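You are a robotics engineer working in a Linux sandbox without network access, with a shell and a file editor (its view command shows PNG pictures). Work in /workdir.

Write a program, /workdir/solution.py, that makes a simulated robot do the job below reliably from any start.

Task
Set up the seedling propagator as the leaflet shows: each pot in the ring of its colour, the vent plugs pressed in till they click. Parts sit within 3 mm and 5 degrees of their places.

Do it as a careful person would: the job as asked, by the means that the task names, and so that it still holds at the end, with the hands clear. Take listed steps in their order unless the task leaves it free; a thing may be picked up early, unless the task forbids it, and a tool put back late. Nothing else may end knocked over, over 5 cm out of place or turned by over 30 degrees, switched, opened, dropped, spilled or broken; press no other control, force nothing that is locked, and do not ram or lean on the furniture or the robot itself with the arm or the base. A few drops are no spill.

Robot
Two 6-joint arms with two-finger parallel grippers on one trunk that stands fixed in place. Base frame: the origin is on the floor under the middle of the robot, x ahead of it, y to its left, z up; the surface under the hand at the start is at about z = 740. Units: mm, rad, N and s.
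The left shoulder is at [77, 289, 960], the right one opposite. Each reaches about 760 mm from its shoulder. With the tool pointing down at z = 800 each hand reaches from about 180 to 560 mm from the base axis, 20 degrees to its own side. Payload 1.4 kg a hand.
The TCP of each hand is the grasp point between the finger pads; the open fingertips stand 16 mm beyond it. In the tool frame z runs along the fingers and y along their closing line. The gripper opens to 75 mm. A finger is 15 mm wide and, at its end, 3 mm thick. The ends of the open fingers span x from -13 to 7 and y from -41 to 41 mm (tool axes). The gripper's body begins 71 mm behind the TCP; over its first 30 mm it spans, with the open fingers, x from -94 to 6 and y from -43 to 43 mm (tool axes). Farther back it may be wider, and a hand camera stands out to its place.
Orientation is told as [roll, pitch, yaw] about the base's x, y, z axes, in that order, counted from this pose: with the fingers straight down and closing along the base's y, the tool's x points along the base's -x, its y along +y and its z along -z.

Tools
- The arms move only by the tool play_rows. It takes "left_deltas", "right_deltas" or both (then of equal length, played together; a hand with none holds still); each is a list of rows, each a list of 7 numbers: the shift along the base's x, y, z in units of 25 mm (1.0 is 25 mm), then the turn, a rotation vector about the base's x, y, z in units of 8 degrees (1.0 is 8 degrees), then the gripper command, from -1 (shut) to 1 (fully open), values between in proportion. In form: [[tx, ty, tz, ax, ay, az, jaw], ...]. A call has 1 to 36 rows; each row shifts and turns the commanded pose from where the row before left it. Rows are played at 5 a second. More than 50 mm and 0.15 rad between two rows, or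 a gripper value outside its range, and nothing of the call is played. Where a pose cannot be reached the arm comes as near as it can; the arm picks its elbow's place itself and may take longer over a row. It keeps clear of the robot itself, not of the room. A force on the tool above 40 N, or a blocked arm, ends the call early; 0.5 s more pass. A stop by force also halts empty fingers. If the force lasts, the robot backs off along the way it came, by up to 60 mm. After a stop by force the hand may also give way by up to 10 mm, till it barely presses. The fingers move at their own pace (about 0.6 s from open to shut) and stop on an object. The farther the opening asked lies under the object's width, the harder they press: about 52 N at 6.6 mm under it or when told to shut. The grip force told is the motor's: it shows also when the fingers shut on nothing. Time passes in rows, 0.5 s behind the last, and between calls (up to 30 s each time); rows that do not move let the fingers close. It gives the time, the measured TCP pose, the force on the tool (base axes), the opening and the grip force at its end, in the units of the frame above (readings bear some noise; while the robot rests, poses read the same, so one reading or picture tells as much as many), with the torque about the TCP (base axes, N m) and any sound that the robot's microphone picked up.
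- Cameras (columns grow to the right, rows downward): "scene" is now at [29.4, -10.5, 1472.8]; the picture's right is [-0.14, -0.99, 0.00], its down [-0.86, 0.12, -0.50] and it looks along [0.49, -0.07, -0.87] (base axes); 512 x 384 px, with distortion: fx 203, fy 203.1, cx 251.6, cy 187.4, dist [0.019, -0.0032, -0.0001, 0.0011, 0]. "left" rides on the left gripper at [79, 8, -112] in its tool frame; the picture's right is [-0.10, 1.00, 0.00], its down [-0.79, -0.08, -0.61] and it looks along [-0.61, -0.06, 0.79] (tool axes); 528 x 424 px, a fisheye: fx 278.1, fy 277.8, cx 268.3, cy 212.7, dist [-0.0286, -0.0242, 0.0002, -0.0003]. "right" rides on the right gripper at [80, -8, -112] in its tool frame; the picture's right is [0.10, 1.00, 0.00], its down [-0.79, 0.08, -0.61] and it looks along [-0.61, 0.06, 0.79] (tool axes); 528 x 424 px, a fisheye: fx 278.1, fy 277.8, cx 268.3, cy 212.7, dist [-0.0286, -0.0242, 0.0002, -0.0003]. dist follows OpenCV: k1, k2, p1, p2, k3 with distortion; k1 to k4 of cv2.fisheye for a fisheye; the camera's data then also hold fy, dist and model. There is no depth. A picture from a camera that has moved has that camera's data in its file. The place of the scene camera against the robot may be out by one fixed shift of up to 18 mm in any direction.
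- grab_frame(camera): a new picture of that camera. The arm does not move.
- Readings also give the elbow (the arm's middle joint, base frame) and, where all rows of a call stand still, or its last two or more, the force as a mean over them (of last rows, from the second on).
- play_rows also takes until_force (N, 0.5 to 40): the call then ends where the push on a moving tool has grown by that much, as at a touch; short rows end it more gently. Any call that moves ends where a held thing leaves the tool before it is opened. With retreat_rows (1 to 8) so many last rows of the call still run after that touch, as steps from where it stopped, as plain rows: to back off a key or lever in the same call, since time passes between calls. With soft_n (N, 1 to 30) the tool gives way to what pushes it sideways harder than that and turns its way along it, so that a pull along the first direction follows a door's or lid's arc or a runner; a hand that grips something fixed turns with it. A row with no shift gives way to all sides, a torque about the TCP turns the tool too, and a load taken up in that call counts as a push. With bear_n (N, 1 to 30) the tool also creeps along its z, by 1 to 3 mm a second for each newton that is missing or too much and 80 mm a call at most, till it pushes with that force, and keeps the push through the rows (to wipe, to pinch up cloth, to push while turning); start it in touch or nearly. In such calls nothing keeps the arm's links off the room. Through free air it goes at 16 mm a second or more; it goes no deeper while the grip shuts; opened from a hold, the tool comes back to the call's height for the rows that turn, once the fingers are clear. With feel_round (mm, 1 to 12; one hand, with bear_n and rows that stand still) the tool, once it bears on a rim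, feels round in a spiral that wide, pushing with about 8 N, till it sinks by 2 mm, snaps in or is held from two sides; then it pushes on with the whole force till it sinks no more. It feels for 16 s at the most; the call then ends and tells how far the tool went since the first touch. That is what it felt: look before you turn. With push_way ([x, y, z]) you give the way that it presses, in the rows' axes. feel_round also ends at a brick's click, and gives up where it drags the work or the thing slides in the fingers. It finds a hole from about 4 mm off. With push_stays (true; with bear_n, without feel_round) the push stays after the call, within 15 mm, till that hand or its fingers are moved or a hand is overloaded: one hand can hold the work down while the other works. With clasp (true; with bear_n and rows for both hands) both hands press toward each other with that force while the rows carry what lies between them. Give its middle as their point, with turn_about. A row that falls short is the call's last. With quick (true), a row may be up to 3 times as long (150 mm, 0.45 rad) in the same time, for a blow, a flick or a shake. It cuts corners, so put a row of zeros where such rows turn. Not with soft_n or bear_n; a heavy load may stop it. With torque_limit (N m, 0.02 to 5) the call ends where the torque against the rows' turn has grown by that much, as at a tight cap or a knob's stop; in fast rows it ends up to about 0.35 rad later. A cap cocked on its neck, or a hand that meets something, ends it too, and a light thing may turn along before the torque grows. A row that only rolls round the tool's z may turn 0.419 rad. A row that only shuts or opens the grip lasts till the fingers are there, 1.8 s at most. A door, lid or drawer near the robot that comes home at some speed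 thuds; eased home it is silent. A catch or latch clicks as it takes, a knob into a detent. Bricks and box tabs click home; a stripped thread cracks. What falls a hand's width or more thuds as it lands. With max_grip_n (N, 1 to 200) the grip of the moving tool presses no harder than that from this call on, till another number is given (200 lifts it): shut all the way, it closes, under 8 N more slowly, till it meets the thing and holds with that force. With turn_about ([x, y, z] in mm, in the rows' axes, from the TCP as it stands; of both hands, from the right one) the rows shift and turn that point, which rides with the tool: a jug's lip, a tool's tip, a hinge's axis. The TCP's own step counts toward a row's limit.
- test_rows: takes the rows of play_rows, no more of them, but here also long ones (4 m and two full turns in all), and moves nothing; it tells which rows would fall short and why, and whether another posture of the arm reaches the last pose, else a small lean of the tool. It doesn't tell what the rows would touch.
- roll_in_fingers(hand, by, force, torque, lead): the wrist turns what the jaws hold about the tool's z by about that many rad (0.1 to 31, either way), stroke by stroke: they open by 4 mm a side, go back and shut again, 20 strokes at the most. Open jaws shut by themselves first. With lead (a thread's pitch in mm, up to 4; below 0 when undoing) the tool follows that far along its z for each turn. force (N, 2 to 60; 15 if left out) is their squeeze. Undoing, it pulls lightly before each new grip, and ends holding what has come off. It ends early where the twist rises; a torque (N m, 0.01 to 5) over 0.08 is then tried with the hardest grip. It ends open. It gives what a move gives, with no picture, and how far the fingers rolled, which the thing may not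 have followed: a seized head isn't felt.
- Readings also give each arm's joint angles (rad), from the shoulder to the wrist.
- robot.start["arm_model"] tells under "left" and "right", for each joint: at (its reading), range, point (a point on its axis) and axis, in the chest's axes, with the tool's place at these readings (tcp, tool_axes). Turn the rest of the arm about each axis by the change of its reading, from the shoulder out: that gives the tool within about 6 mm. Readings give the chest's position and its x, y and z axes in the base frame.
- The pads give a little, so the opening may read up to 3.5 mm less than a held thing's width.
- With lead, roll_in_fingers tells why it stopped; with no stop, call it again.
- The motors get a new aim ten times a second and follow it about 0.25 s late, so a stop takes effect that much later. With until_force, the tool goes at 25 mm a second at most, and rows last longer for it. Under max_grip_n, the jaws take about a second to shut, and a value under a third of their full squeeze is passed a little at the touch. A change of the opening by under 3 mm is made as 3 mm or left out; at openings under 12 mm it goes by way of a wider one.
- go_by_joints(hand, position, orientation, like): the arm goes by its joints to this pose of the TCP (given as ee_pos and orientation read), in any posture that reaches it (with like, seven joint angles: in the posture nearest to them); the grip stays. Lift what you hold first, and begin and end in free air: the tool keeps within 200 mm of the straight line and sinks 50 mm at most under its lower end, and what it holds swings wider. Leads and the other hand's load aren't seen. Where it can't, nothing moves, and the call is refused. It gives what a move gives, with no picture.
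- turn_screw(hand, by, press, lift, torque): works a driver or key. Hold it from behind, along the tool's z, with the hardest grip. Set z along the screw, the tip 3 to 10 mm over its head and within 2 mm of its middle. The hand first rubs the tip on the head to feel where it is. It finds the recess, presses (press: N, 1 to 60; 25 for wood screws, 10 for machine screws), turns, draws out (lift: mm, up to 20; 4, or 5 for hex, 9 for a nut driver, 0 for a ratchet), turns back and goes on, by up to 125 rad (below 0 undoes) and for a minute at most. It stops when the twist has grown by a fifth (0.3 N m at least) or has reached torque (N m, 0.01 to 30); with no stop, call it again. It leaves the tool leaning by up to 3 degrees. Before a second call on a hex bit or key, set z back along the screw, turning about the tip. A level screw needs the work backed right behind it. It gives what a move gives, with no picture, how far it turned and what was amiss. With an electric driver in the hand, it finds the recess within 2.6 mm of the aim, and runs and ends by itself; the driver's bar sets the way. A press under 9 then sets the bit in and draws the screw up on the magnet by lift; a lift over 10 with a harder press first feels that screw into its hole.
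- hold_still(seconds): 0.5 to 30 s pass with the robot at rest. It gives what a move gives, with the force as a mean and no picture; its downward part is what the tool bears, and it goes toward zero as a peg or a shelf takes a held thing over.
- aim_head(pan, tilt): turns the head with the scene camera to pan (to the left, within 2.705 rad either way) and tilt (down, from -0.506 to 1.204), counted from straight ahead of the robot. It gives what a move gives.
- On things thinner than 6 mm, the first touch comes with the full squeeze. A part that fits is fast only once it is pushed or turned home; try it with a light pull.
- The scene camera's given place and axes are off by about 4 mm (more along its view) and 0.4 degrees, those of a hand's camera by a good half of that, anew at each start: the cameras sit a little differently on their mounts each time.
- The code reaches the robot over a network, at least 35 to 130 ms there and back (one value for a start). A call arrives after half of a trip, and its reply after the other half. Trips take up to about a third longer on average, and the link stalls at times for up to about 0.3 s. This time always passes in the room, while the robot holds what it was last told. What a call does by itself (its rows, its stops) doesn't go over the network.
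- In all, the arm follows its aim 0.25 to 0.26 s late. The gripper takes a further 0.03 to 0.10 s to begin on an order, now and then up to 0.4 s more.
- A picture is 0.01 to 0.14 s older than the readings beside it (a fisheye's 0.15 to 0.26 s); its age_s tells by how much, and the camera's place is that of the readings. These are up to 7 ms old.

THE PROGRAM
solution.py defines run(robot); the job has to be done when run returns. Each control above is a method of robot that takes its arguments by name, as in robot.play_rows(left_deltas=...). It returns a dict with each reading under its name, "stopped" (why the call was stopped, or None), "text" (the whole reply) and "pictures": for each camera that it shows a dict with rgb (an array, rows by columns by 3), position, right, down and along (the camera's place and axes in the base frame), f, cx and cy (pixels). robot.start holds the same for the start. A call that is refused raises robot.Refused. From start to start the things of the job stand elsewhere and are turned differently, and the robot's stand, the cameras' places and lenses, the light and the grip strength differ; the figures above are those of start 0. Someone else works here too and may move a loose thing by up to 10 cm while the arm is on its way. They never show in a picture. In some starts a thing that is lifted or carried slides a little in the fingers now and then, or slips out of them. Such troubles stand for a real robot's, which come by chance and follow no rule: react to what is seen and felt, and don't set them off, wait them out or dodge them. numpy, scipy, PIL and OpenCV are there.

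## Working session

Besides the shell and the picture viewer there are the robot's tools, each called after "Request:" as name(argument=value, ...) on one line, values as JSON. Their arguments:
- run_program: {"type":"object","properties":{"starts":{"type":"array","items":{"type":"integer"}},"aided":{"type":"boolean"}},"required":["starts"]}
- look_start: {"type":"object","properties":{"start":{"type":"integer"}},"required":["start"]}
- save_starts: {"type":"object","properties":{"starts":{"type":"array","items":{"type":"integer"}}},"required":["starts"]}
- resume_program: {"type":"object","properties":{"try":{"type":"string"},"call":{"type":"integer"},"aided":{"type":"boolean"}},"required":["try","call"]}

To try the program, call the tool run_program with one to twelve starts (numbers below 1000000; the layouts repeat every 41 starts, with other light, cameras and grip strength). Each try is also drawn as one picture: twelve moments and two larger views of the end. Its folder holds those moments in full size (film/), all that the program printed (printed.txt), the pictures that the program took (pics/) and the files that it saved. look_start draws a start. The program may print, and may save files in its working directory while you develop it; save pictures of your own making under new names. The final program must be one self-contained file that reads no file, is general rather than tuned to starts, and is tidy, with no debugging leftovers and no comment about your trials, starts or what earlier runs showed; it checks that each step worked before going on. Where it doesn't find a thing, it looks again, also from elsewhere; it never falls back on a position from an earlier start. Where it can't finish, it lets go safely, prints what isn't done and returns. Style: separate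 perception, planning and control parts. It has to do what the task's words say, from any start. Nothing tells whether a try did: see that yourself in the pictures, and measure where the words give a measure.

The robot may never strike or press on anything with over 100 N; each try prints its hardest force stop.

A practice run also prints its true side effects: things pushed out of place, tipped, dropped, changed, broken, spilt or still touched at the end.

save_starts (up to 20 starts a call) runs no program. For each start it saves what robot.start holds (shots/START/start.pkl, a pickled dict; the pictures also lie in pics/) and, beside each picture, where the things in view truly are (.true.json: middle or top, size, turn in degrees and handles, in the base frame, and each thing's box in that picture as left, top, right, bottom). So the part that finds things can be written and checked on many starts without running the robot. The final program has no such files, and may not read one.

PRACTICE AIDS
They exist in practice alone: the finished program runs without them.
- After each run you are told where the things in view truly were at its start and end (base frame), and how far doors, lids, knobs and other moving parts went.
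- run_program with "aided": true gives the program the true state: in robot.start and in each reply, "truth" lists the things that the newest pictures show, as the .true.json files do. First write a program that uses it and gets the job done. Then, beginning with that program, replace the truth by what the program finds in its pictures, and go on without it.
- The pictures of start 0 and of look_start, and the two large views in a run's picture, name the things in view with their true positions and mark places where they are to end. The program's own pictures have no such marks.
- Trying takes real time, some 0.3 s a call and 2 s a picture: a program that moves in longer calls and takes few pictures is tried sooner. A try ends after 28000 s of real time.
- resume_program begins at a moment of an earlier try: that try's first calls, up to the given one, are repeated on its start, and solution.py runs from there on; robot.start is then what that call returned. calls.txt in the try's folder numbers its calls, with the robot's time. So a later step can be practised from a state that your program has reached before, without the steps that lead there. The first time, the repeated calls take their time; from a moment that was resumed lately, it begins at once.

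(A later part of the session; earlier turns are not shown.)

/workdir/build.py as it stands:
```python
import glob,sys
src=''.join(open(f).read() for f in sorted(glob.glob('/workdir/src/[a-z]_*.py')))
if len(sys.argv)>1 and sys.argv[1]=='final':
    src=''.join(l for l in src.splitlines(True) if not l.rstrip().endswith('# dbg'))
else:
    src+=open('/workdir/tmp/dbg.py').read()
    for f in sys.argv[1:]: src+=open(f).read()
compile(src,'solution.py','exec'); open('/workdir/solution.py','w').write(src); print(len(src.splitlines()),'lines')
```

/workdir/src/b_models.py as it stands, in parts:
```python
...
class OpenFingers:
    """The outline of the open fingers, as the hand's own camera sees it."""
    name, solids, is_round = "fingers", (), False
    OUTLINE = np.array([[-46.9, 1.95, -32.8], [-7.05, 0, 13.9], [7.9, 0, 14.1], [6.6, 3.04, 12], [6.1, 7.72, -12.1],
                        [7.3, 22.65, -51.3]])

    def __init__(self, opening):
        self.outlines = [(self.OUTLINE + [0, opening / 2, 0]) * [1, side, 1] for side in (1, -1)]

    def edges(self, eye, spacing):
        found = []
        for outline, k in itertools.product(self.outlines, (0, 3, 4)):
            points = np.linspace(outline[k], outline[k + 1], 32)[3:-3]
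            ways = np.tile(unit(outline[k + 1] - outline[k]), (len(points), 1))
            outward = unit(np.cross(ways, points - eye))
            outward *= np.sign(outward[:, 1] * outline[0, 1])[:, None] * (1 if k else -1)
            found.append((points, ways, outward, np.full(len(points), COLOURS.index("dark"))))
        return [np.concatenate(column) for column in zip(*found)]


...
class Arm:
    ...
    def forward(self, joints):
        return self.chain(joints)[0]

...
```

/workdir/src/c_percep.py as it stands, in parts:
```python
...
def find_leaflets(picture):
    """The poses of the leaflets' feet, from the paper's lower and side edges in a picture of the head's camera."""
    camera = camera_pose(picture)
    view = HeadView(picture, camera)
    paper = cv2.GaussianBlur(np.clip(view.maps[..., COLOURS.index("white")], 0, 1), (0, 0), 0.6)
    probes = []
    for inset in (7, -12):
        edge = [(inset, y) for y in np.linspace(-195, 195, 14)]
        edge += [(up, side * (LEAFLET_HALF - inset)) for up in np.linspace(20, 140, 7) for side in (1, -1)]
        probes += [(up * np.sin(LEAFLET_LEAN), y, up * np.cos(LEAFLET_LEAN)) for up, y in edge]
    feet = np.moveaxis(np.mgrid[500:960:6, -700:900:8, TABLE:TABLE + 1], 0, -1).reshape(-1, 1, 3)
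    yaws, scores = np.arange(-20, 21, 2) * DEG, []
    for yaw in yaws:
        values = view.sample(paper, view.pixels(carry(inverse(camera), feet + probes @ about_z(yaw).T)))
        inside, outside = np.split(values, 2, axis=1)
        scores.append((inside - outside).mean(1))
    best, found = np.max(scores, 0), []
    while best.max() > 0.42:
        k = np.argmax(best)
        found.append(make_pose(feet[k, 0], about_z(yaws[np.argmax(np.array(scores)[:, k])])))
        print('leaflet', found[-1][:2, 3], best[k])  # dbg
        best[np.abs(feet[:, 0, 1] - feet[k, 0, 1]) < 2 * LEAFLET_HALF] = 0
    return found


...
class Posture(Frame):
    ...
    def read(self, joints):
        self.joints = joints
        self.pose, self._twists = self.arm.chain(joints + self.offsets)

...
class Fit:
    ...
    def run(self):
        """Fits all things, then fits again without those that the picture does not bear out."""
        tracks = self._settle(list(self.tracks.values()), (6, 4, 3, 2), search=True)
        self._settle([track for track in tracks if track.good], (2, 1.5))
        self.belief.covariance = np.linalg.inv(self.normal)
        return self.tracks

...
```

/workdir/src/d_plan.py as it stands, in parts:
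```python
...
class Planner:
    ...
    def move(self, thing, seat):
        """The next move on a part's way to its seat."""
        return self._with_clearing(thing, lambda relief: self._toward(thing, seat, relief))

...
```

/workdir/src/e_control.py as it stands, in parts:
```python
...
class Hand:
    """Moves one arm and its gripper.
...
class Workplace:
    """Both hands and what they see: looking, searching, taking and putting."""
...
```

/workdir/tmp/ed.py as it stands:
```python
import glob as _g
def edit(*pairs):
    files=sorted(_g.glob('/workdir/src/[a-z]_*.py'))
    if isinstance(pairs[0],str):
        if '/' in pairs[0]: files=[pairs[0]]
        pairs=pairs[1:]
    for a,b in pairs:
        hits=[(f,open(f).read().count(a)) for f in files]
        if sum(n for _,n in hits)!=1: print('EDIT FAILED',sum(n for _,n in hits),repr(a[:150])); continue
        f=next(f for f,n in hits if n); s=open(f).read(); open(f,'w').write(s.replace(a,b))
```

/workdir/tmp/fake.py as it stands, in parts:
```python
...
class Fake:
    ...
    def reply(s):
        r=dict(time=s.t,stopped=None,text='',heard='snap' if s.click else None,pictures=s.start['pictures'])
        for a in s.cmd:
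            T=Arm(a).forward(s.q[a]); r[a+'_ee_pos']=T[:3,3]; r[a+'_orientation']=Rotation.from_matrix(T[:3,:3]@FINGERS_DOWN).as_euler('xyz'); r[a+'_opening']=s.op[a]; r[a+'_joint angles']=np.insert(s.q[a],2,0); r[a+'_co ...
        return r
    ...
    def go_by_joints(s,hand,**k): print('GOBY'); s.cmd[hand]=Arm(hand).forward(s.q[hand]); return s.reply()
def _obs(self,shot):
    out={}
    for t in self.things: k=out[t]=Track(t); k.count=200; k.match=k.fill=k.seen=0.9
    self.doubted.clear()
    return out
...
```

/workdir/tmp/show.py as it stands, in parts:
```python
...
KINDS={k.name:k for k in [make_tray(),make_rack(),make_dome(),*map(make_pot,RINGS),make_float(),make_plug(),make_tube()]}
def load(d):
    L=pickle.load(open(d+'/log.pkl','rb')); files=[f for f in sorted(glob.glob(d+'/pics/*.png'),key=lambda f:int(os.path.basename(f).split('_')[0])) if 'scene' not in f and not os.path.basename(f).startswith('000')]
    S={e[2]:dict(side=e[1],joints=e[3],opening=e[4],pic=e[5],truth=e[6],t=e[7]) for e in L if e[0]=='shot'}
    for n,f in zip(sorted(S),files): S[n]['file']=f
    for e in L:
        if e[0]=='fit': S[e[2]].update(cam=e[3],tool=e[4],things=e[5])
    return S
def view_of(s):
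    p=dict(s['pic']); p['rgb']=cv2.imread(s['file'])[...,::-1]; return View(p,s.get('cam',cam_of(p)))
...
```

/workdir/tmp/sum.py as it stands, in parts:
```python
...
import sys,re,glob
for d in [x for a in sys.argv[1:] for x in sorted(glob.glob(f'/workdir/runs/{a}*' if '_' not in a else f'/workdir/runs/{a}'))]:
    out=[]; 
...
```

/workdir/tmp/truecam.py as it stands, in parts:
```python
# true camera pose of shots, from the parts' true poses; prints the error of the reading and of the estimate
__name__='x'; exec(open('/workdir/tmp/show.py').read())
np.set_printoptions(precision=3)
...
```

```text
    tracks = [track for track in tracks if track.choose_edges(self.view, self.camera.world, self.screens) >= 10]
                                           ~~~~~~~~~~~~~~~~~~^^^^^^^^^^^^^^^^^^^^^^^^^^^^^^^^^^^^^^^^^^^^
  File "solution.py", line 691, in choose_edges
    if self.thing.kind.is_flat:
       ^^^^^^^^^^^^^^^^^^^^^^^
AttributeError: 'OpenFingers' object has no attribute 'is_flat'

start 26: the program ran to its end; ended at 13 s after 6 calls; force stops 0; side effects: none; picture: runs/022_start26/film.png
truly, at the start (base frame, mm): green water tray middle [566.0, -204.0, 757.0], turned -77.0 degrees; grey pot rack middle [744.0, -514.0, 762.0], turned 34.0 degrees; clear dome middle [656.0, 73.0, 790.0], turned 91.0 degrees; orange seedling pot middle [509.0, -475.0, 774.0], turned -8.0 degrees; white seedling pot middle [555.0, -397.0, 773.0], turned 20.0 degrees; blue seedling pot middle [427.0, -378.0, 774.0], turned 126.0 degrees; yellow seedling pot middle [699.0, -297.0, 773.0], turned -10.0 degrees; black gauge tube middle [448.0, 129.0, 762.0], turned 169.0 degrees; orange float middle [455.0, -62.0, 773.0], turned 104.0 degrees; red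 vent plug middle [401.0, -168.0, 750.0], turned -45.0 degrees; red vent plug middle [402.0, 74.0, 750.0], turned -113.0 degrees; white seedling box inner wall middle [371.0, 470.0, 741.0], turned to 0.0 degrees (shut 90.0, open 0.0); white seedling box wall top middle [395.0, 470.0, 741.0], turned to -0.0 degrees (shut 90.0, open 0.0); white seedling box right front ear middle [417.0, 363.0, 741.0], turned to -0.0 degrees (shut 90.0, open 0.0); white seedling box front wall middle [419.0, 470.0, 741.0], turned to -0.0 degrees (shut 90.0, open 0.0); sealed seedling dish middle [445.0, 270.0, 748.0], turned 90.0 degrees
truly, at the end (base frame, mm): green water tray middle [566.0, -204.0, 757.0], turned -77.0 degrees; grey pot rack middle [744.0, -514.0, 762.0], turned 34.0 degrees; clear dome middle [656.0, 73.0, 790.0], turned 91.0 degrees; orange seedling pot middle [509.0, -475.0, 774.0], turned -8.0 degrees; white seedling pot middle [555.0, -397.0, 773.0], turned 20.0 degrees; blue seedling pot middle [427.0, -378.0, 774.0], turned 126.0 degrees; yellow seedling pot middle [699.0, -297.0, 773.0], turned -10.0 degrees; black gauge tube middle [448.0, 129.0, 762.0], turned 169.0 degrees; orange float middle [455.0, -62.0, 773.0], turned 104.0 degrees; red vent plug middle [401.0, -168.0, 750.0], turned -45.0 degrees; red vent plug middle [402.0, 74.0, 750.0], turned -113.0 degrees; white seedling box right front ear middle [417.0, 363.0, 741.0], turned to -0.0 degrees (shut 90.0, open 0.0); white seedling box front wall middle [419.0, 470.0, 741.0], turned to -0.0 degrees (shut 90.0, open 0.0); white seedling box wall top middle [395.0, 470.0, 741.0], turned to -0.0 degrees (shut 90.0, open 0.0); white seedling box inner wall middle [371.0, 470.0, 741.0], turned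 to 0.0 degrees (shut 90.0, open 0.0); white seedling box right side middle [506.0, 363.0, 741.0], turned to 0.0 degrees (shut 90.0, open 0.0)
truly, parts that move: white seedling box inner wall turns from 90 (shut) to 0 (open) degrees: 0 at the start, 0 to 0 on the way, 0 at the end; white seedling box wall top turns from 90 (shut) to 0 (open) degrees: -0 at the start, -0 to -0 on the way, -0 at the end; white seedling box right front ear turns from 90 (shut) to 0 (open) degrees: -0 at the start, -0 to -0 on the way, -0 at the end; white seedling box front wall turns from 90 (shut) to 0 (open) degrees: -0 at the start, -0 to -0 on the way, -0 at the end; white seedling box left front ear turns from 90 (shut) to 0 (open) degrees: -0 at the start, -0 to -0 on the way, -0 at the end; white seedling box right side turns from 90 (shut) to 0 (open) degrees: 0 at the start, 0 to 0 on the way, 0 at the end
leaflet [806. 476.] 0.6918378
leaflet [ 788. -172.] 0.6148717
~~~~~~~~~~~~~~~~~~~~~~~~~~~~~~~~~~~~~~~~^^
  File "solution.py", line 734, in run
    tracks = self._settle(list(self.tracks.values()), (6, 4, 3, 2), search=True)
  File "solution.py", line 742, in _settle
    tracks = [track for track in tracks if track.choose_edges(self.view, self.camera.world, self.screens) >= 10]
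                                           ~~~~~~~~~~~~~~~~~~^^^^^^^^^^^^^^^^^^^^^^^^^^^^^^^^^^^^^^^^^^^^
  File "solution.py", line 691, in choose_edges
    if self.thing.kind.is_flat:
       ^^^^^^^^^^^^^^^^^^^^^^^
AttributeError: 'OpenFingers' object has no attribute 'is_flat'

start 28: the program ran to its end; ended at 20 s after 6 calls; force stops 0; side effects: none; picture: runs/022_start28/film.png
truly, at the start (base frame, mm): green water tray middle [439.0, -165.0, 757.0], turned 36.0 degrees; grey pot rack middle [547.0, -387.0, 762.0], turned 171.0 degrees; clear dome middle [451.0, 131.0, 790.0], turned 155.0 degrees; orange seedling pot middle [244.0, -411.0, 774.0], turned -173.0 degrees; white seedling pot middle [256.0, -322.0, 773.0], turned 122.0 degrees; blue seedling pot middle [211.0, -221.0, 774.0], turned 64.0 degrees; yellow seedling pot middle [333.0, -407.0, 773.0], turned -74.0 degrees; black gauge tube middle [197.0, -73.0, 762.0], turned -95.0 degrees; orange float middle [195.0, -14.0, 773.0], turned 60.0 degrees; red vent plug middle [272.0, -136.0, 750.0], turned 19.0 degrees; red vent plug middle [305.0, 18.0, 750.0], turned 13.0 degrees; sealed seedling dish middle [295.0, 370.0, 748.0], turned 90.0 degrees; moss brick middle [415.0, 370.0, 748.0], turned -2.0 degrees
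truly, at the end (base frame, mm): green water tray middle [439.0, -165.0, 757.0], turned 36.0 degrees; grey pot rack middle [547.0, -387.0, 762.0], turned 171.0 degrees; clear dome middle [451.0, 131.0, 790.0], turned 155.0 degrees; orange seedling pot middle [244.0, -411.0, 774.0], turned -173.0 degrees; white seedling pot middle [256.0, -322.0, 773.0], turned 122.0 degrees; blue seedling pot middle [211.0, -221.0, 774.0], turned 64.0 degrees; yellow seedling pot middle [333.0, -407.0, 773.0], turned -74.0 degrees; black gauge tube middle [197.0, -73.0, 762.0], turned -95.0 degrees; orange float middle [195.0, -14.0, 773.0], turned 60.0 degrees; red vent plug middle [272.0, -136.0, 750.0], turned 19.0 degrees; red vent plug middle [305.0, 18.0, 750.0], turned 13.0 degrees; moss brick middle [415.0, 370.0, 748.0], turned -2.0 degrees; white seedling box right back ear middle [443.0, 463.0, 741.0], turned to 0.0 degrees (shut 90.0, open 0.0); white seedling box right side middle [356.0, 463.0, 741.0], turned to 0.0 degrees (shut 90.0, open 0.0); white seedling box right lid wing middle [528.0, 473.0, 741.0], turned to 0.0 degrees (shut 90.0, open 0.0); sealed seedling dish middle [295.0, 370.0, 748.0], turned 90.0 degrees
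truly, parts that move: white seedling box right front ear turns from 90 (shut) to 0 (open) degrees: -0 at the start, -0 to -0 on the way, -0 at the end; white seedling box right side turns from 90 (shut) to 0 (open) degrees: 0 at the start, 0 to 0 on the way, 0 at the end; white seedling box inner wall turns from 90 (shut) to 0 (open) degrees: 0 at the start, 0 to 0 on the way, 0 at the end; white seedling box wall top turns from 90 (shut) to 0 (open) degrees: -0 at the start, -0 to -0 on the way, -0 at the end; white seedling box right back ear turns from 90 (shut) to 0 (open) degrees: 0 at the start, 0 to 0 on the way, 0 at the end; white seedling box right lid wing turns from 90 (shut) to 0 (open) degrees: 0 at the start, 0 to 0 on the way, 0 at the end
leaflet [638. -84.] 0.8791386
leaflet [656. 588.] 0.6724059
~~~~~~~~~~~~~~~~~~~~~~~~~~~~~~~~~~~~~~~~^^
  File "solution.py", line 734, in run
    tracks = self._settle(list(self.tracks.values()), (6, 4, 3, 2), search=True)
  File "solution.py", line 742, in _settle
    tracks = [track for track in tracks if track.choose_edges(self.view, self.camera.world, self.screens) >= 10]
                                           ~~~~~~~~~~~~~~~~~~^^^^^^^^^^^^^^^^^^^^^^^^^^^^^^^^^^^^^^^^^^^^
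  File "solution.py", line 691, in choose_edges
    if self.thing.kind.is_flat:
       ^^^^^^^^^^^^^^^^^^^^^^^
AttributeError: 'OpenFingers' object has no attribute 'is_flat'

start 17: the program ran to its end; ended at 19 s after 6 calls; force stops 0; side effects: none; picture: runs/022_start17/film.png
truly, at the start (base frame, mm): green water tray middle [601.0, 8.0, 757.0], turned -94.0 degrees; grey pot rack middle [489.0, -468.0, 762.0], turned 114.0 degrees; clear dome middle [447.0, 164.0, 790.0], turned 87.0 degrees; orange seedling pot middle [326.0, -286.0, 774.0], turned 172.0 degrees; white seedling pot middle [506.0, -177.0, 773.0], turned -54.0 degrees; blue seedling pot middle [347.0, -441.0, 774.0], turned -26.0 degrees; yellow seedling pot middle [395.0, -293.0, 773.0], turned -94.0 degrees; black gauge tube middle [474.0, -94.0, 762.0], turned -84.0 degrees; orange float middle [434.0, -78.0, 773.0], turned 125.0 degrees; red vent plug middle [349.0, 72.0, 750.0], turned -8.0 degrees; red vent plug middle [296.0, 150.0, 750.0], turned 133.0 degrees; sealed seedling dish middle [345.0, 320.0, 748.0], turned 90.0 degrees; moss brick middle [465.0, 320.0, 748.0], turned -2.0 degrees; white seedling box right front ear middle [317.0, 413.0, 741.0], turned to -0.0 degrees (shut 90.0, open 0.0); white seedling box right side middle [406.0, 413.0, 741.0], turned to 0.0 degrees (shut 90.0, open 0.0); white seedling box right back ear middle [493.0, 413.0, 741.0], turned to 0.0 degrees (shut 90.0, open 0.0)
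truly, at the end (base frame, mm): green water tray middle [601.0, 8.0, 757.0], turned -94.0 degrees; grey pot rack middle [489.0, -468.0, 762.0], turned 114.0 degrees; clear dome middle [447.0, 164.0, 790.0], turned 87.0 degrees; orange seedling pot middle [326.0, -286.0, 774.0], turned 172.0 degrees; white seedling pot middle [506.0, -177.0, 773.0], turned -54.0 degrees; blue seedling pot middle [347.0, -441.0, 774.0], turned -26.0 degrees; yellow seedling pot middle [395.0, -293.0, 773.0], turned -94.0 degrees; black gauge tube middle [474.0, -94.0, 762.0], turned -84.0 degrees; orange float middle [434.0, -78.0, 773.0], turned 125.0 degrees; red vent plug middle [349.0, 72.0, 750.0], turned -8.0 degrees; red vent plug middle [296.0, 150.0, 750.0], turned 133.0 degrees; white seedling box right side middle [406.0, 413.0, 741.0], turned to 0.0 degrees (shut 90.0, open 0.0); white seedling box right back ear middle [493.0, 413.0, 741.0], turned to 0.0 degrees (shut 90.0, open 0.0); moss brick middle [465.0, 320.0, 748.0], turned -2.0 degrees; sealed seedling dish middle [345.0, 320.0, 748.0], turned 90.0 degrees; white seedling box right front ear middle [317.0, 413.0, 741.0], turned to -0.0 degrees (shut 90.0, open 0.0)
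truly, parts that move: white seedling box right front ear turns from 90 (shut) to 0 (open) degrees: -0 at the start, -0 to -0 on the way, -0 at the end; white seedling box right side turns from 90 (shut) to 0 (open) degrees: 0 at the start, 0 to 0 on the way, 0 at the end; white seedling box right back ear turns from 90 (shut) to 0 (open) degrees: 0 at the start, 0 to 0 on the way, 0 at the end; white seedling box inner wall turns from 90 (shut) to 0 (open) degrees: 0 at the start, 0 to 0 on the way, 0 at the end; white seedling box wall top turns from 90 (shut) to 0 (open) degrees: -0 at the start, -0 to -0 on the way, -0 at the end; white seedling box front wall turns from 90 (shut) to 0 (open) degrees: -0 at the start, -0 to -0 on the way, -0 at the end
leaflet [710. -84.] 0.87477505
leaflet [716. 532.] 0.7052127
~~~~~~~~~~~~~~~~~~~~~~~~~~~~~~~~~~~~~~~~^^
  File "solution.py", line 734, in run
    tracks = self._settle(list(self.tracks.values()), (6, 4, 3, 2), search=True)
  File "solution.py", line 742, in _settle
    tracks = [track for track in tracks if track.choose_edges(self.view, self.camera.world, self.screens) >= 10]
                                           ~~~~~~~~~~~~~~~~~~^^^^^^^^^^^^^^^^^^^^^^^^^^^^^^^^^^^^^^^^^^^^
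  File "solution.py", line 691, in choose_edges
    if self.thing.kind.is_flat:
       ^^^^^^^^^^^^^^^^^^^^^^^
AttributeError: 'OpenFingers' object has no attribute 'is_flat'

start 5: the program ran to its end; ended at 13 s after 6 calls; force stops 0; side effects: none; picture: runs/022_start5/film.png
truly, at the start (base frame, mm): green water tray middle [650.0, -119.0, 757.0], turned -158.0 degrees; grey pot rack middle [711.0, -406.0, 762.0], turned 153.0 degrees; clear dome middle [705.0, 143.0, 790.0], turned -133.0 degrees; orange seedling pot middle [488.0, -72.0, 774.0], turned -84.0 degrees; white seedling pot middle [483.0, -211.0, 773.0], turned -56.0 degrees; blue seedling pot middle [441.0, -292.0, 774.0], turned 50.0 degrees; yellow seedling pot middle [504.0, -390.0, 773.0], turned -51.0 degrees; black gauge tube middle [398.0, -42.0, 762.0], turned 74.0 degrees; orange float middle [472.0, 71.0, 773.0], turned 74.0 degrees; red vent plug middle [546.0, 54.0, 750.0], turned 151.0 degrees; red vent plug middle [530.0, 125.0, 750.0], turned -13.0 degrees; white seedling box inner wall middle [422.0, 520.0, 741.0], turned to 0.0 degrees (shut 90.0, open 0.0); white seedling box wall top middle [445.0, 520.0, 741.0], turned to -0.0 degrees (shut 90.0, open 0.0); white seedling box right front ear middle [467.0, 413.0, 741.0], turned to -0.0 degrees (shut 90.0, open 0.0); white seedling box front wall middle [469.0, 520.0, 741.0], turned to -0.0 degrees (shut 90.0, open 0.0); sealed seedling dish middle [495.0, 320.0, 748.0], turned 90.0 degrees
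truly, at the end (base frame, mm): green water tray middle [650.0, -119.0, 757.0], turned -158.0 degrees; grey pot rack middle [711.0, -406.0, 762.0], turned 153.0 degrees; clear dome middle [705.0, 143.0, 790.0], turned -133.0 degrees; orange seedling pot middle [488.0, -72.0, 774.0], turned -84.0 degrees; white seedling pot middle [483.0, -211.0, 773.0], turned -56.0 degrees; blue seedling pot middle [441.0, -292.0, 774.0], turned 50.0 degrees; yellow seedling pot middle [504.0, -390.0, 773.0], turned -51.0 degrees; black gauge tube middle [398.0, -42.0, 762.0], turned 74.0 degrees; orange float middle [472.0, 71.0, 773.0], turned 74.0 degrees; red vent plug middle [546.0, 54.0, 750.0], turned 151.0 degrees; red vent plug middle [530.0, 125.0, 750.0], turned -13.0 degrees; white seedling box right front ear middle [467.0, 413.0, 741.0], turned to -0.0 degrees (shut 90.0, open 0.0); sealed seedling dish middle [495.0, 320.0, 748.0], turned 90.0 degrees; white seedling box inner wall middle [422.0, 520.0, 741.0], turned to 0.0 degrees (shut 90.0, open 0.0); white seedling box wall top middle [445.0, 520.0, 741.0], turned to -0.0 degrees (shut 90.0, open 0.0); white seedling box front wall middle [469.0, 520.0, 741.0], turned to -0.0 degrees (shut 90.0, open 0.0)
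truly, parts that move: white seedling box inner wall turns from 90 (shut) to 0 (open) degrees: 0 at the start, 0 to 0 on the way, 0 at the end; white seedling box wall top turns from 90 (shut) to 0 (open) degrees: -0 at the start, -0 to -0 on the way, -0 at the end; white seedling box right front ear turns from 90 (shut) to 0 (open) degrees: -0 at the start, -0 to -0 on the way, -0 at the end; white seedling box front wall turns from 90 (shut) to 0 (open) degrees: -0 at the start, -0 to -0 on the way, -0 at the end
leaflet [ 872. -140.] 0.7396021
leaflet [878. 524.] 0.6285888
~~~~~~~~~~~~~~~~~~~~~~~~~~~~~~~~~~~~~~~~^^
  File "solution.py", line 734, in run
    tracks = self._settle(list(self.tracks.values()), (6, 4, 3, 2), search=True)
  File "solution.py", line 742, in _settle
    tracks = [track for track in tracks if track.choose_edges(self.view, self.camera.world, self.screens) >= 10]
                                           ~~~~~~~~~~~~~~~~~~^^^^^^^^^^^^^^^^^^^^^^^^^^^^^^^^^^^^^^^^^^^^
  File "solution.py", line 691, in choose_edges
    if self.thing.kind.is_flat:
       ^^^^^^^^^^^^^^^^^^^^^^^
AttributeError: 'OpenFingers' object has no attribute 'is_flat'

start 1: the program ran to its end; ended at 20 s after 6 calls; force stops 0; side effects: none; picture: runs/022_start1/film.png
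truly, at the start (base frame, mm): green water tray middle [525.0, -190.0, 757.0], turned -90.0 degrees; grey pot rack middle [619.0, -465.0, 762.0], turned -104.0 degrees; clear dome middle [637.0, 87.0, 790.0], turned 12.0 degrees; orange seedling pot middle [681.0, -240.0, 774.0], turned 50.0 degrees; white seedling pot middle [372.0, -227.0, 773.0], turned -69.0 degrees; blue seedling pot middle [490.0, -406.0, 774.0], turned 135.0 degrees; yellow seedling pot middle [653.0, -153.0, 773.0], turned 172.0 degrees; black gauge tube middle [415.0, -301.0, 762.0], turned -142.0 degrees; orange float middle [363.0, -133.0, 773.0], turned 81.0 degrees; red vent plug middle [360.0, -76.0, 750.0], turned 11.0 degrees; red vent plug middle [423.0, 76.0, 750.0], turned 33.0 degrees; sealed seedling dish middle [445.0, 270.0, 748.0], turned 90.0 degrees; white seedling box right front ear middle [417.0, 363.0, 741.0], turned to -0.0 degrees (shut 90.0, open 0.0); moss brick middle [565.0, 270.0, 748.0], turned -2.0 degrees
truly, at the end (base frame, mm): green water tray middle [525.0, -190.0, 757.0], turned -90.0 degrees; grey pot rack middle [619.0, -465.0, 762.0], turned -104.0 degrees; clear dome middle [637.0, 87.0, 790.0], turned 12.0 degrees; orange seedling pot middle [681.0, -240.0, 774.0], turned 50.0 degrees; white seedling pot middle [372.0, -227.0, 773.0], turned -69.0 degrees; blue seedling pot middle [490.0, -406.0, 774.0], turned 135.0 degrees; yellow seedling pot middle [653.0, -153.0, 773.0], turned 172.0 degrees; black gauge tube middle [415.0, -301.0, 762.0], turned -142.0 degrees; orange float middle [363.0, -133.0, 773.0], turned 81.0 degrees; red vent plug middle [360.0, -76.0, 750.0], turned 11.0 degrees; red vent plug middle [423.0, 76.0, 750.0],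 turned 33.0 degrees; white seedling box right front ear middle [417.0, 363.0, 741.0], turned to -0.0 degrees (shut 90.0, open 0.0); white seedling box front wall middle [419.0, 470.0, 741.0], turned to -0.0 degrees (shut 90.0, open 0.0); white seedling box wall top middle [395.0, 470.0, 741.0], turned to -0.0 degrees (shut 90.0, open 0.0); white seedling box right side middle [506.0, 363.0, 741.0], turned to 0.0 degrees (shut 90.0, open 0.0); white seedling box inner wall middle [372.0, 470.0, 741.0], turned to 0.0 degrees (shut 90.0, open 0.0)
truly, parts that move: white seedling box right front ear turns from 90 (shut) to 0 (open) degrees: -0 at the start, -0 to -0 on the way, -0 at the end; white seedling box inner wall turns from 90 (shut) to 0 (open) degrees: 0 at the start, 0 to 0 on the way, 0 at the end; white seedling box wall top turns from 90 (shut) to 0 (open) degrees: -0 at the start, -0 to -0 on the way, -0 at the end; white seedling box front wall turns from 90 (shut) to 0 (open) degrees: -0 at the start, -0 to -0 on the way, -0 at the end; white seedling box left front ear turns from 90 (shut) to 0 (open) degrees: -0 at the start, -0 to -0 on the way, -0 at the end; white seedling box right side turns from 90 (shut) to 0 (open) degrees: 0 at the start, 0 to 0 on the way, 0 at the end
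leaflet [ 806. -204.] 0.7369798
leaflet [812. 492.] 0.72529334
~~~~~~~~~~~~~~~~~~~~~~~~~~~~~~~~~~~~~~~~^^
  File "solution.py", line 734, in run
    tracks = self._settle(list(self.tracks.values()), (6, 4, 3, 2), search=True)
  File "solution.py", line 742, in _settle
    tracks = [track for track in tracks if track.choose_edges(self.view, self.camera.world, self.screens) >= 10]
                                           ~~~~~~~~~~~~~~~~~~^^^^^^^^^^^^^^^^^^^^^^^^^^^^^^^^^^^^^^^^^^^^
  File "solution.py", line 691, in choose_edges
    if self.thing.kind.is_flat:
       ^^^^^^^^^^^^^^^^^^^^^^^
AttributeError: 'OpenFingers' object has no attribute 'is_flat'

start 25: the program ran to its end; ended at 16 s after 6 calls; force stops 0; side effects: none; picture: runs/022_start25/film.png
truly, at the start (base frame, mm): green water tray middle [417.0, -79.0, 757.0], turned -96.0 degrees; grey pot rack middle [655.0, -131.0, 762.0], turned 107.0 degrees; clear dome middle [545.0, 217.0, 790.0], turned -68.0 degrees; orange seedling pot middle [537.0, -120.0, 774.0], turned 92.0 degrees; white seedling pot middle [496.0, -326.0, 773.0], turned -150.0 degrees; blue seedling pot middle [260.0, 37.0, 774.0], turned -134.0 degrees; yellow seedling pot middle [388.0, -323.0, 773.0], turned 102.0 degrees; black gauge tube middle [354.0, 119.0, 762.0], turned 31.0 degrees; orange float middle [322.0, 71.0, 773.0], turned 124.0 degrees; red vent plug middle [507.0, 367.0, 750.0], turned 13.0 degrees; red vent plug middle [619.0, 46.0, 750.0], turned -54.0 degrees; sealed seedling dish middle [395.0, 470.0, 748.0], turned 90.0 degrees; white seedling box right front ear middle [367.0, 563.0, 741.0], turned to -0.0 degrees (shut 90.0, open 0.0); white seedling box right side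 middle [456.0, 563.0, 741.0], turned to 0.0 degrees (shut 90.0, open 0.0); moss brick middle [515.0, 470.0, 748.0], turned -2.0 degrees; white seedling box inner wall middle [322.0, 670.0, 741.0], turned to 0.0 degrees (shut 90.0, open 0.0)
truly, at the end (base frame, mm): green water tray middle [417.0, -79.0, 757.0], turned -96.0 degrees; grey pot rack middle [655.0, -131.0, 762.0], turned 107.0 degrees; clear dome middle [545.0, 217.0, 790.0], turned -68.0 degrees; orange seedling pot middle [537.0, -120.0, 774.0], turned 92.0 degrees; white seedling pot middle [496.0, -326.0, 773.0], turned -150.0 degrees; blue seedling pot middle [260.0, 37.0, 774.0], turned -134.0 degrees; yellow seedling pot middle [388.0, -323.0, 773.0], turned 102.0 degrees; black gauge tube middle [354.0, 119.0, 762.0], turned 31.0 degrees; orange float middle [322.0, 71.0, 773.0], turned 124.0 degrees; red vent plug middle [507.0, 367.0, 750.0], turned 13.0 degrees; red vent plug middle [619.0, 46.0, 750.0], turned -54.0 degrees; sealed seedling dish middle [395.0, 470.0, 748.0], turned 90.0 degrees; moss brick middle [515.0, 470.0, 748.0], turned -2.0 degrees; white seedling box right side middle [456.0, 563.0, 741.0], turned to 0.0 degrees (shut 90.0, open 0.0); white seedling box right front ear middle [367.0, 563.0, 741.0], turned to -0.0 degrees (shut 90.0, open 0.0); white seedling box right back ear middle [543.0, 563.0, 741.0], turned to 0.0 degrees (shut 90.0, open 0.0)
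truly, parts that move: white seedling box right front ear turns from 90 (shut) to 0 (open) degrees: -0 at the start, -0 to -0 on the way, -0 at the end; white seedling box right side turns from 90 (shut) to 0 (open) degrees: 0 at the start, 0 to 0 on the way, 0 at the end; white seedling box inner wall turns from 90 (shut) to 0 (open) degrees: 0 at the start, 0 to 0 on the way, 0 at the end; white seedling box wall top turns from 90 (shut) to 0 (open) degrees: -0 at the start, -0 to -0 on the way, -0 at the end; white seedling box right back ear turns from 90 (shut) to 0 (open) degrees: 0 at the start, 0 to 0 on the way, 0 at the end
leaflet [788.  12.] 0.75785774
leaflet [782. 684.] 0.7015091
~~~~~~~~~~~~~~~~~~~~~~~~~~~~~~~~~~~~~~~~^^
  File "solution.py", line 734, in run
    tracks = self._settle(list(self.tracks.values()), (6, 4, 3, 2), search=True)
  File "solution.py", line 742, in _settle
    tracks = [track for track in tracks if track.choose_edges(self.view, self.camera.world, self.screens) >= 10]
                                           ~~~~~~~~~~~~~~~~~~^^^^^^^^^^^^^^^^^^^^^^^^^^^^^^^^^^^^^^^^^^^^
  File "solution.py", line 691, in choose_edges
    if self.thing.kind.is_flat:
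       ^^^^^^^^^^^^^^^^^^^^^^^
AttributeError: 'OpenFingers' object has no attribute 'is_flat'

start 15: the program ran to its end; ended at 15 s after 6 calls; force stops 0; side effects: none; picture: runs/022_start15/film.png
truly, at the start (base frame, mm): green water tray middle [621.0, 53.0, 757.0], turned -172.0 degrees; grey pot rack middle [676.0, -250.0, 762.0], turned -10.0 degrees; clear dome middle [543.0, 348.0, 790.0], turned -4.0 degrees; orange seedling pot middle [655.0, -121.0, 774.0], turned -66.0 degrees; white seedling pot middle [460.0, -106.0, 773.0], turned 105.0 degrees; blue seedling pot middle [521.0, -293.0, 774.0], turned -121.0 degrees; yellow seedling pot middle [427.0, 59.0, 773.0], turned 53.0 degrees; black gauge tube middle [407.0, 137.0, 762.0], turned -39.0 degrees; orange float middle [420.0, 182.0, 773.0], turned 122.0 degrees; red vent plug middle [396.0, -5.0, 750.0], turned -152.0 degrees; red vent plug middle [673.0, 198.0, 750.0], turned -179.0 degrees; sealed seedling dish middle [495.0, 470.0, 748.0], turned 90.0 degrees; white seedling box right front ear middle [467.0, 563.0, 741.0], turned to -0.0 degrees (shut 90.0, open 0.0); orange seal ring middle [575.0, -675.0, 742.0], turned 90.0 degrees; moss brick middle [615.0, 470.0, 748.0], turned -2.0 degrees
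truly, at the end (base frame, mm): green water tray middle [621.0, 53.0, 757.0], turned -172.0 degrees; grey pot rack middle [676.0, -250.0, 762.0], turned -10.0 degrees; clear dome middle [543.0, 348.0, 790.0], turned -4.0 degrees; orange seedling pot middle [655.0, -121.0, 774.0], turned -66.0 degrees; white seedling pot middle [460.0, -106.0, 773.0], turned 105.0 degrees; blue seedling pot middle [521.0, -293.0, 774.0], turned -121.0 degrees; yellow seedling pot middle [427.0, 59.0, 773.0], turned 53.0 degrees; black gauge tube middle [407.0, 137.0, 762.0], turned -39.0 degrees; orange float middle [420.0, 182.0, 773.0], turned 122.0 degrees; red vent plug middle [396.0, -5.0, 750.0], turned -152.0 degrees; red vent plug middle [673.0, 198.0, 750.0], turned -179.0 degrees; sealed seedling dish middle [495.0, 470.0, 748.0], turned 90.0 degrees; white seedling box right front ear middle [467.0, 563.0, 741.0], turned to -0.0 degrees (shut 90.0, open 0.0); moss brick middle [615.0, 470.0, 748.0], turned -2.0 degrees; white seedling box right side middle [556.0, 563.0, 741.0], turned to 0.0 degrees (shut 90.0, open 0.0); white seedling box inner wall middle [421.0, 670.0, 741.0], turned to 0.0 degrees (shut 90.0, open 0.0)
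truly, parts that move: white seedling box right front ear turns from 90 (shut) to 0 (open) degrees: -0 at the start, -0 to -0 on the way, -0 at the end; white seedling box inner wall turns from 90 (shut) to 0 (open) degrees: 0 at the start, 0 to 0 on the way, 0 at the end; white seedling box wall top turns from 90 (shut) to 0 (open) degrees: -0 at the start, -0 to -0 on the way, -0 at the end; white seedling box front wall turns from 90 (shut) to 0 (open) degrees: -0 at the start, -0 to -0 on the way, -0 at the end; white seedling box right side turns from 90 (shut) to 0 (open) degrees: 0 at the start, 0 to 0 on the way, 0 at the end
leaflet [830. 132.] 0.88633245
leaflet [866. 676.] 0.6966234
~~~~~~~~~~~~~~~~~~~~~~~~~~~~~~~~~~~~~~~~^^
  File "solution.py", line 734, in run
    tracks = self._settle(list(self.tracks.values()), (6, 4, 3, 2), search=True)
  File "solution.py", line 742, in _settle
    tracks = [track for track in tracks if track.choose_edges(self.view, self.camera.world, self.screens) >= 10]
                                           ~~~~~~~~~~~~~~~~~~^^^^^^^^^^^^^^^^^^^^^^^^^^^^^^^^^^^^^^^^^^^^
  File "solution.py", line 691, in choose_edges
    if self.thing.kind.is_flat:
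       ^^^^^^^^^^^^^^^^^^^^^^^
AttributeError: 'OpenFingers' object has no attribute 'is_flat'
```

```bash
cd /workdir && export OMP_NUM_THREADS=1 OPENBLAS_NUM_THREADS=1 && python - <<'E'
exec(open('tmp/ed.py').read())
edit(('name, solids, is_round = "fingers", (), False','name, solids, is_round, is_flat = "fingers", (), False, False'))
E
cat tmp/dettest.py | head -30; python -m pyflakes --version 2>&1 | head -1; python -m pylint --version 2>&1 | head -1
```

```text
exec(open('/workdir/tmp/dev.py').read())
K=[make_tray(),make_rack(),make_dome(),*map(make_pot,('yellow','blue','orange')),make_float(),make_plug(),make_plug(),make_pot('white'),make_tube()]
_s=Scene.support
def sup(self,thing,pose,shots):
    kind=thing.kind
    q,pose=_s(self,thing,pose,shots); SUP.setdefault(kind.name,[]).append(f'{q:.2f}/{min(length(pose[:2,3]-T[:2,3]) for n,T in TR if n==kind.name):.0f}'); return q,pose
Scene.support=sup
for s in map(int,sys.argv[1:]):
    st,L=pickle.load(open(f'runs/010_start{s}/log.pkl','rb')); TR=truth(s); t0=time.time(); SUP={}
    things=[Thing(k) for k in K]
    sc=Scene(things); eyes={a:Eye(Arm(a),inverse(tool_of(st,a))@cam_of(st['pictures'][a]),sc.belief) for a in('left','right')}; shots=[]; m0={a:e.camera.pose for a,e in eyes.items()}
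    for e in L:
        for side,p in e.get('pics',{}).items():
            ey=eyes[side]; ey.posture.read(ey.posture.arm.inverse(tool_of(e['r'],side))); shots.append(Shot(ey,p,e['r'][side+'_opening'],None))
            sc.calibrate(shots[-1])
    sc.survey(shots)
    print('start',s,round(time.time()-t0),'s','doubted',[t.kind.name for t in sc.doubted])
    for t in things:
        if t not in sc.things: print('  MISSING',t.kind.name,SUP.get(t.kind.name)); continue
        T=min((T for n,T in TR if n==t.kind.name),key=lambda T:length(T[:2,3]-t.pose[:2,3]))
        print(f'  {t.kind.name:11}',(t.pose[:2,3]-T[:2,3]).round(1),'' if t.kind.is_round else round(((heading(t.pose)-heading(T))/DEG+90)%180-90,1),*SUP.get(t.kind.name,[]))
import resource; print('peak MB',resource.getrusage(resource.RUSAGE_SELF).ru_maxrss//1024)
python3.13: No module named pyflakes
python3.13: No module named pylint
```

```bash
cd /workdir && export OMP_NUM_THREADS=1 OPENBLAS_NUM_THREADS=1 && cat > tmp/smoke.py <<'E'
# smoke test: replays a run's pictures to the program (kinematic robot), till they run out
import sys; args=sys.argv[1:]; sys.argv=sys.argv[:1]+['smoke']
src=open('/workdir/tmp/fake.py').read(); exec(src[:src.index('def _obs')])
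show=open('/workdir/tmp/show.py').read(); exec(show[show.index('def load'):show.index('def view_of')])
d='/workdir/runs/'+args[0]; S=load(d); left=[S[n] for n in sorted(S)][:int(args[1]) if len(args)>1 else 40]
class Out(BaseException): pass
class Replay(Fake):
    def grab_frame(s,camera):
        if camera=='scene': return s.reply()
        if not left: raise Out
        e=left.pop(0); s.last=e; return dict(pictures={camera:dict(e['pic'],rgb=cv2.imread(e['file'])[...,::-1])},truth=e['truth'])
_shoot=Hand.shoot
def shoot(self):
    if left: R.q[self.side]=self.joints=left[0]['joints']; self.eye.posture.read(self.joints); self.command=self.joints; R.cmd[self.side]=self.arm.forward(self.joints)
    return _shoot(self)
Hand.shoot=shoot
_take=Workplace.take
def take(self,move): R.width=move.grip.width; return _take(self,move)
Workplace.take=take
R=Replay(int(args[0].split('start')[1])%41)
try: run(R)
except Out: pass
print(os.popen('grep -v "lower\|align" dbg.txt | cut -c1-150 | tail -%s'%(args[2] if len(args)>2 else 12)).read())
E
python tmp/smoke.py 018_start29 45 30 2>&1 | tail -40
```

```text
/workdir/tmp/smoke.py:23: SyntaxWarning: invalid escape sequence '\|'
  print(os.popen('grep -v "lower\|align" dbg.txt | cut -c1-150 | tail -%s'%(args[2] if len(args)>2 else 12)).read())
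leaflet [ 656. -196.] 0.4410913
 121.4   #28 m1 tube 59/0.96 e[ 2.  -1.6 -1.4]t0.4/1 rack 486/1.00 e[ 1.4 -2.  -0.1]y-0.6t0.1/0
 124.4   #29 m2 tube 59/0.61 e[ 2.6 -1.7 -0.9]t0.4/2 rack 493/0.99 e[ 1.6 -1.8 -0.2]y-0.6t0.1/0
 125.6   #30 m1 tube 59/0.62 e[ 2.3 -1.7 -1.6]t0.3/2 rack 498/0.98 e[ 1.6 -1.8 -0.2]y-0.6t0.1/0
 126.8   #31 m1 tube 59/0.59 e[ 2.6 -1.8 -1.1]t0.1/2 rack 494/0.99 e[ 1.5 -1.7 -0.2]y-0.6t0.1/0
 128.0 entered [0.  0.1 2.4][-0.2  0.5 -0. ] [0 0 0]
 136.4   #32 m8 tube 27/0.89 e[ 2.8 -1.2 -1.1]t0.3/2 rack 487/0.98 e[ 2.3 -1.9 -0.2]y-0.6t0.1/0
 136.4 down [-1.6 -0.7  0.9][-0.1  0.2 -0. ] fault 1.96 [0 0 0]
 140.0   #33 m3 tube 40/0.93 e[ 2.8 -1.4 -1.1]t0.2/0 rack 469/0.99 e[ 2.  -2.1 -0.3]y-0.6t0.1/0
 140.0 released [-1.7 -0.8  0.8][-0.2 -0.1 -0. ] fault 2.06
 140.0 DONE tube
 140.0 MOVE float right w 12 tilt 10 cost 0.01 from [337. -50. 740.] to [ 457. -189.  748.] cpu 34
 145.8   #34 m2 float 46/0.99 e[ 0.9 -1.   0. ]t0.0/0 tube 26/1.00 e[ 2.2 -2.1 -0.3]t0.1/0
 147.6   #35 m1 float 57/1.00 e[ 0.8 -0.9 -0. ]t0.0/0 tube 29/0.91 e[ 2.1 -2.2 -0.3]t0.1/0
 149.2   #36 m1 float 68/0.99 e[ 0.8 -0.9 -0. ]t0.0/0 tube 17/0.66 e[ 2.1 -2.2 -0.3]t0.1/0
 150.4 grasp miss [-0. -0. -0.][ 0.1 -0.1 -0. ]
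 151.4 closed 12 12
 151.4   #37 m2 float 49/1.00 e[ 1.5 -0.  -1.3]t0.3/0 tube 14/0.66 e[ 2.  -2.2 -0.3]t0.1/0
 152.8   #38 m1 float 50/1.00 e[ 1.4 -0.4 -1.7]t0.1/0 tube 29/0.90 e[ 2.1 -2.1 -0.3]t0.1/0
 157.6   #39 m1 float 51/0.98 e[ 1.5 -1.5 -2. ]t0.3/0 tube 29/0.97 e[ 1.5 -2.1 -0.3]t0.1/0
 160.6   #40 m2 float 50/0.79 e[ 1.6 -1.6 -1.9]t0.3/1 tube 16/0.91 e[ 1.5 -2.1 -0.3]t0.1/0
 161.8   #41 m1 float 50/0.76 e[ 1.4 -2.  -2. ]t0.3/1 tube 17/0.88 e[ 1.5 -2.1 -0.3]t0.1/0
 163.0   #42 m1 float 50/0.77 e[ 1.5 -1.6 -1.7]t0.3/1 tube 18/0.92 e[ 1.6 -2.  -0.3]t0.1/0
 164.2   #43 m1 float 51/0.80 e[ 1.5 -1.3 -1.2]t0.3/1 tube 16/0.92 e[ 1.6 -1.9 -0.4]t0.1/0
 165.4 entered [ 0.  -0.   2.5][-0.1  0.2 -0. ] [0 0 0]
 179.8   #44 m13 float 15/0.99 e[ 0.5 -2.1 -2. ]t0.2/1 tube 20/0.92 e[ 0.9 -2.5 -0.4]t0.1/0 BAD dome:0.41
 179.8 down [ 0.4 -0.4  1.6][-0.1  0.1 -0. ] fault 1.73 [0 0 0]
 183.4   #45 m3 float 26/0.83 e[ 1.1 -1.9 -1.8]t0.0/0 tube 22/0.89 e[ 1.3 -2.4 -0.4]t0.1/0
 183.4 released [ 0.3 -0.6  1.5][-0.1 -0.1  0. ] fault 1.6
 183.4 DONE float
 183.4 MOVE orange pot right w 42 tilt -15 cost 4.96 from [ 200. -543.  740.] to [ 394. -177.  743.] cpu 39
```

```bash
cd /workdir && sed -i 's/os.popen(.grep -v/os.popen(r\x27grep -v/' tmp/smoke.py && python - <<'E'
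exec(open('tmp/ed.py').read())
edit(("        print('leaflet', found[-1][:2, 3], best[k])  # dbg\n",""))
E
python build.py
```

```text
2078 lines
```

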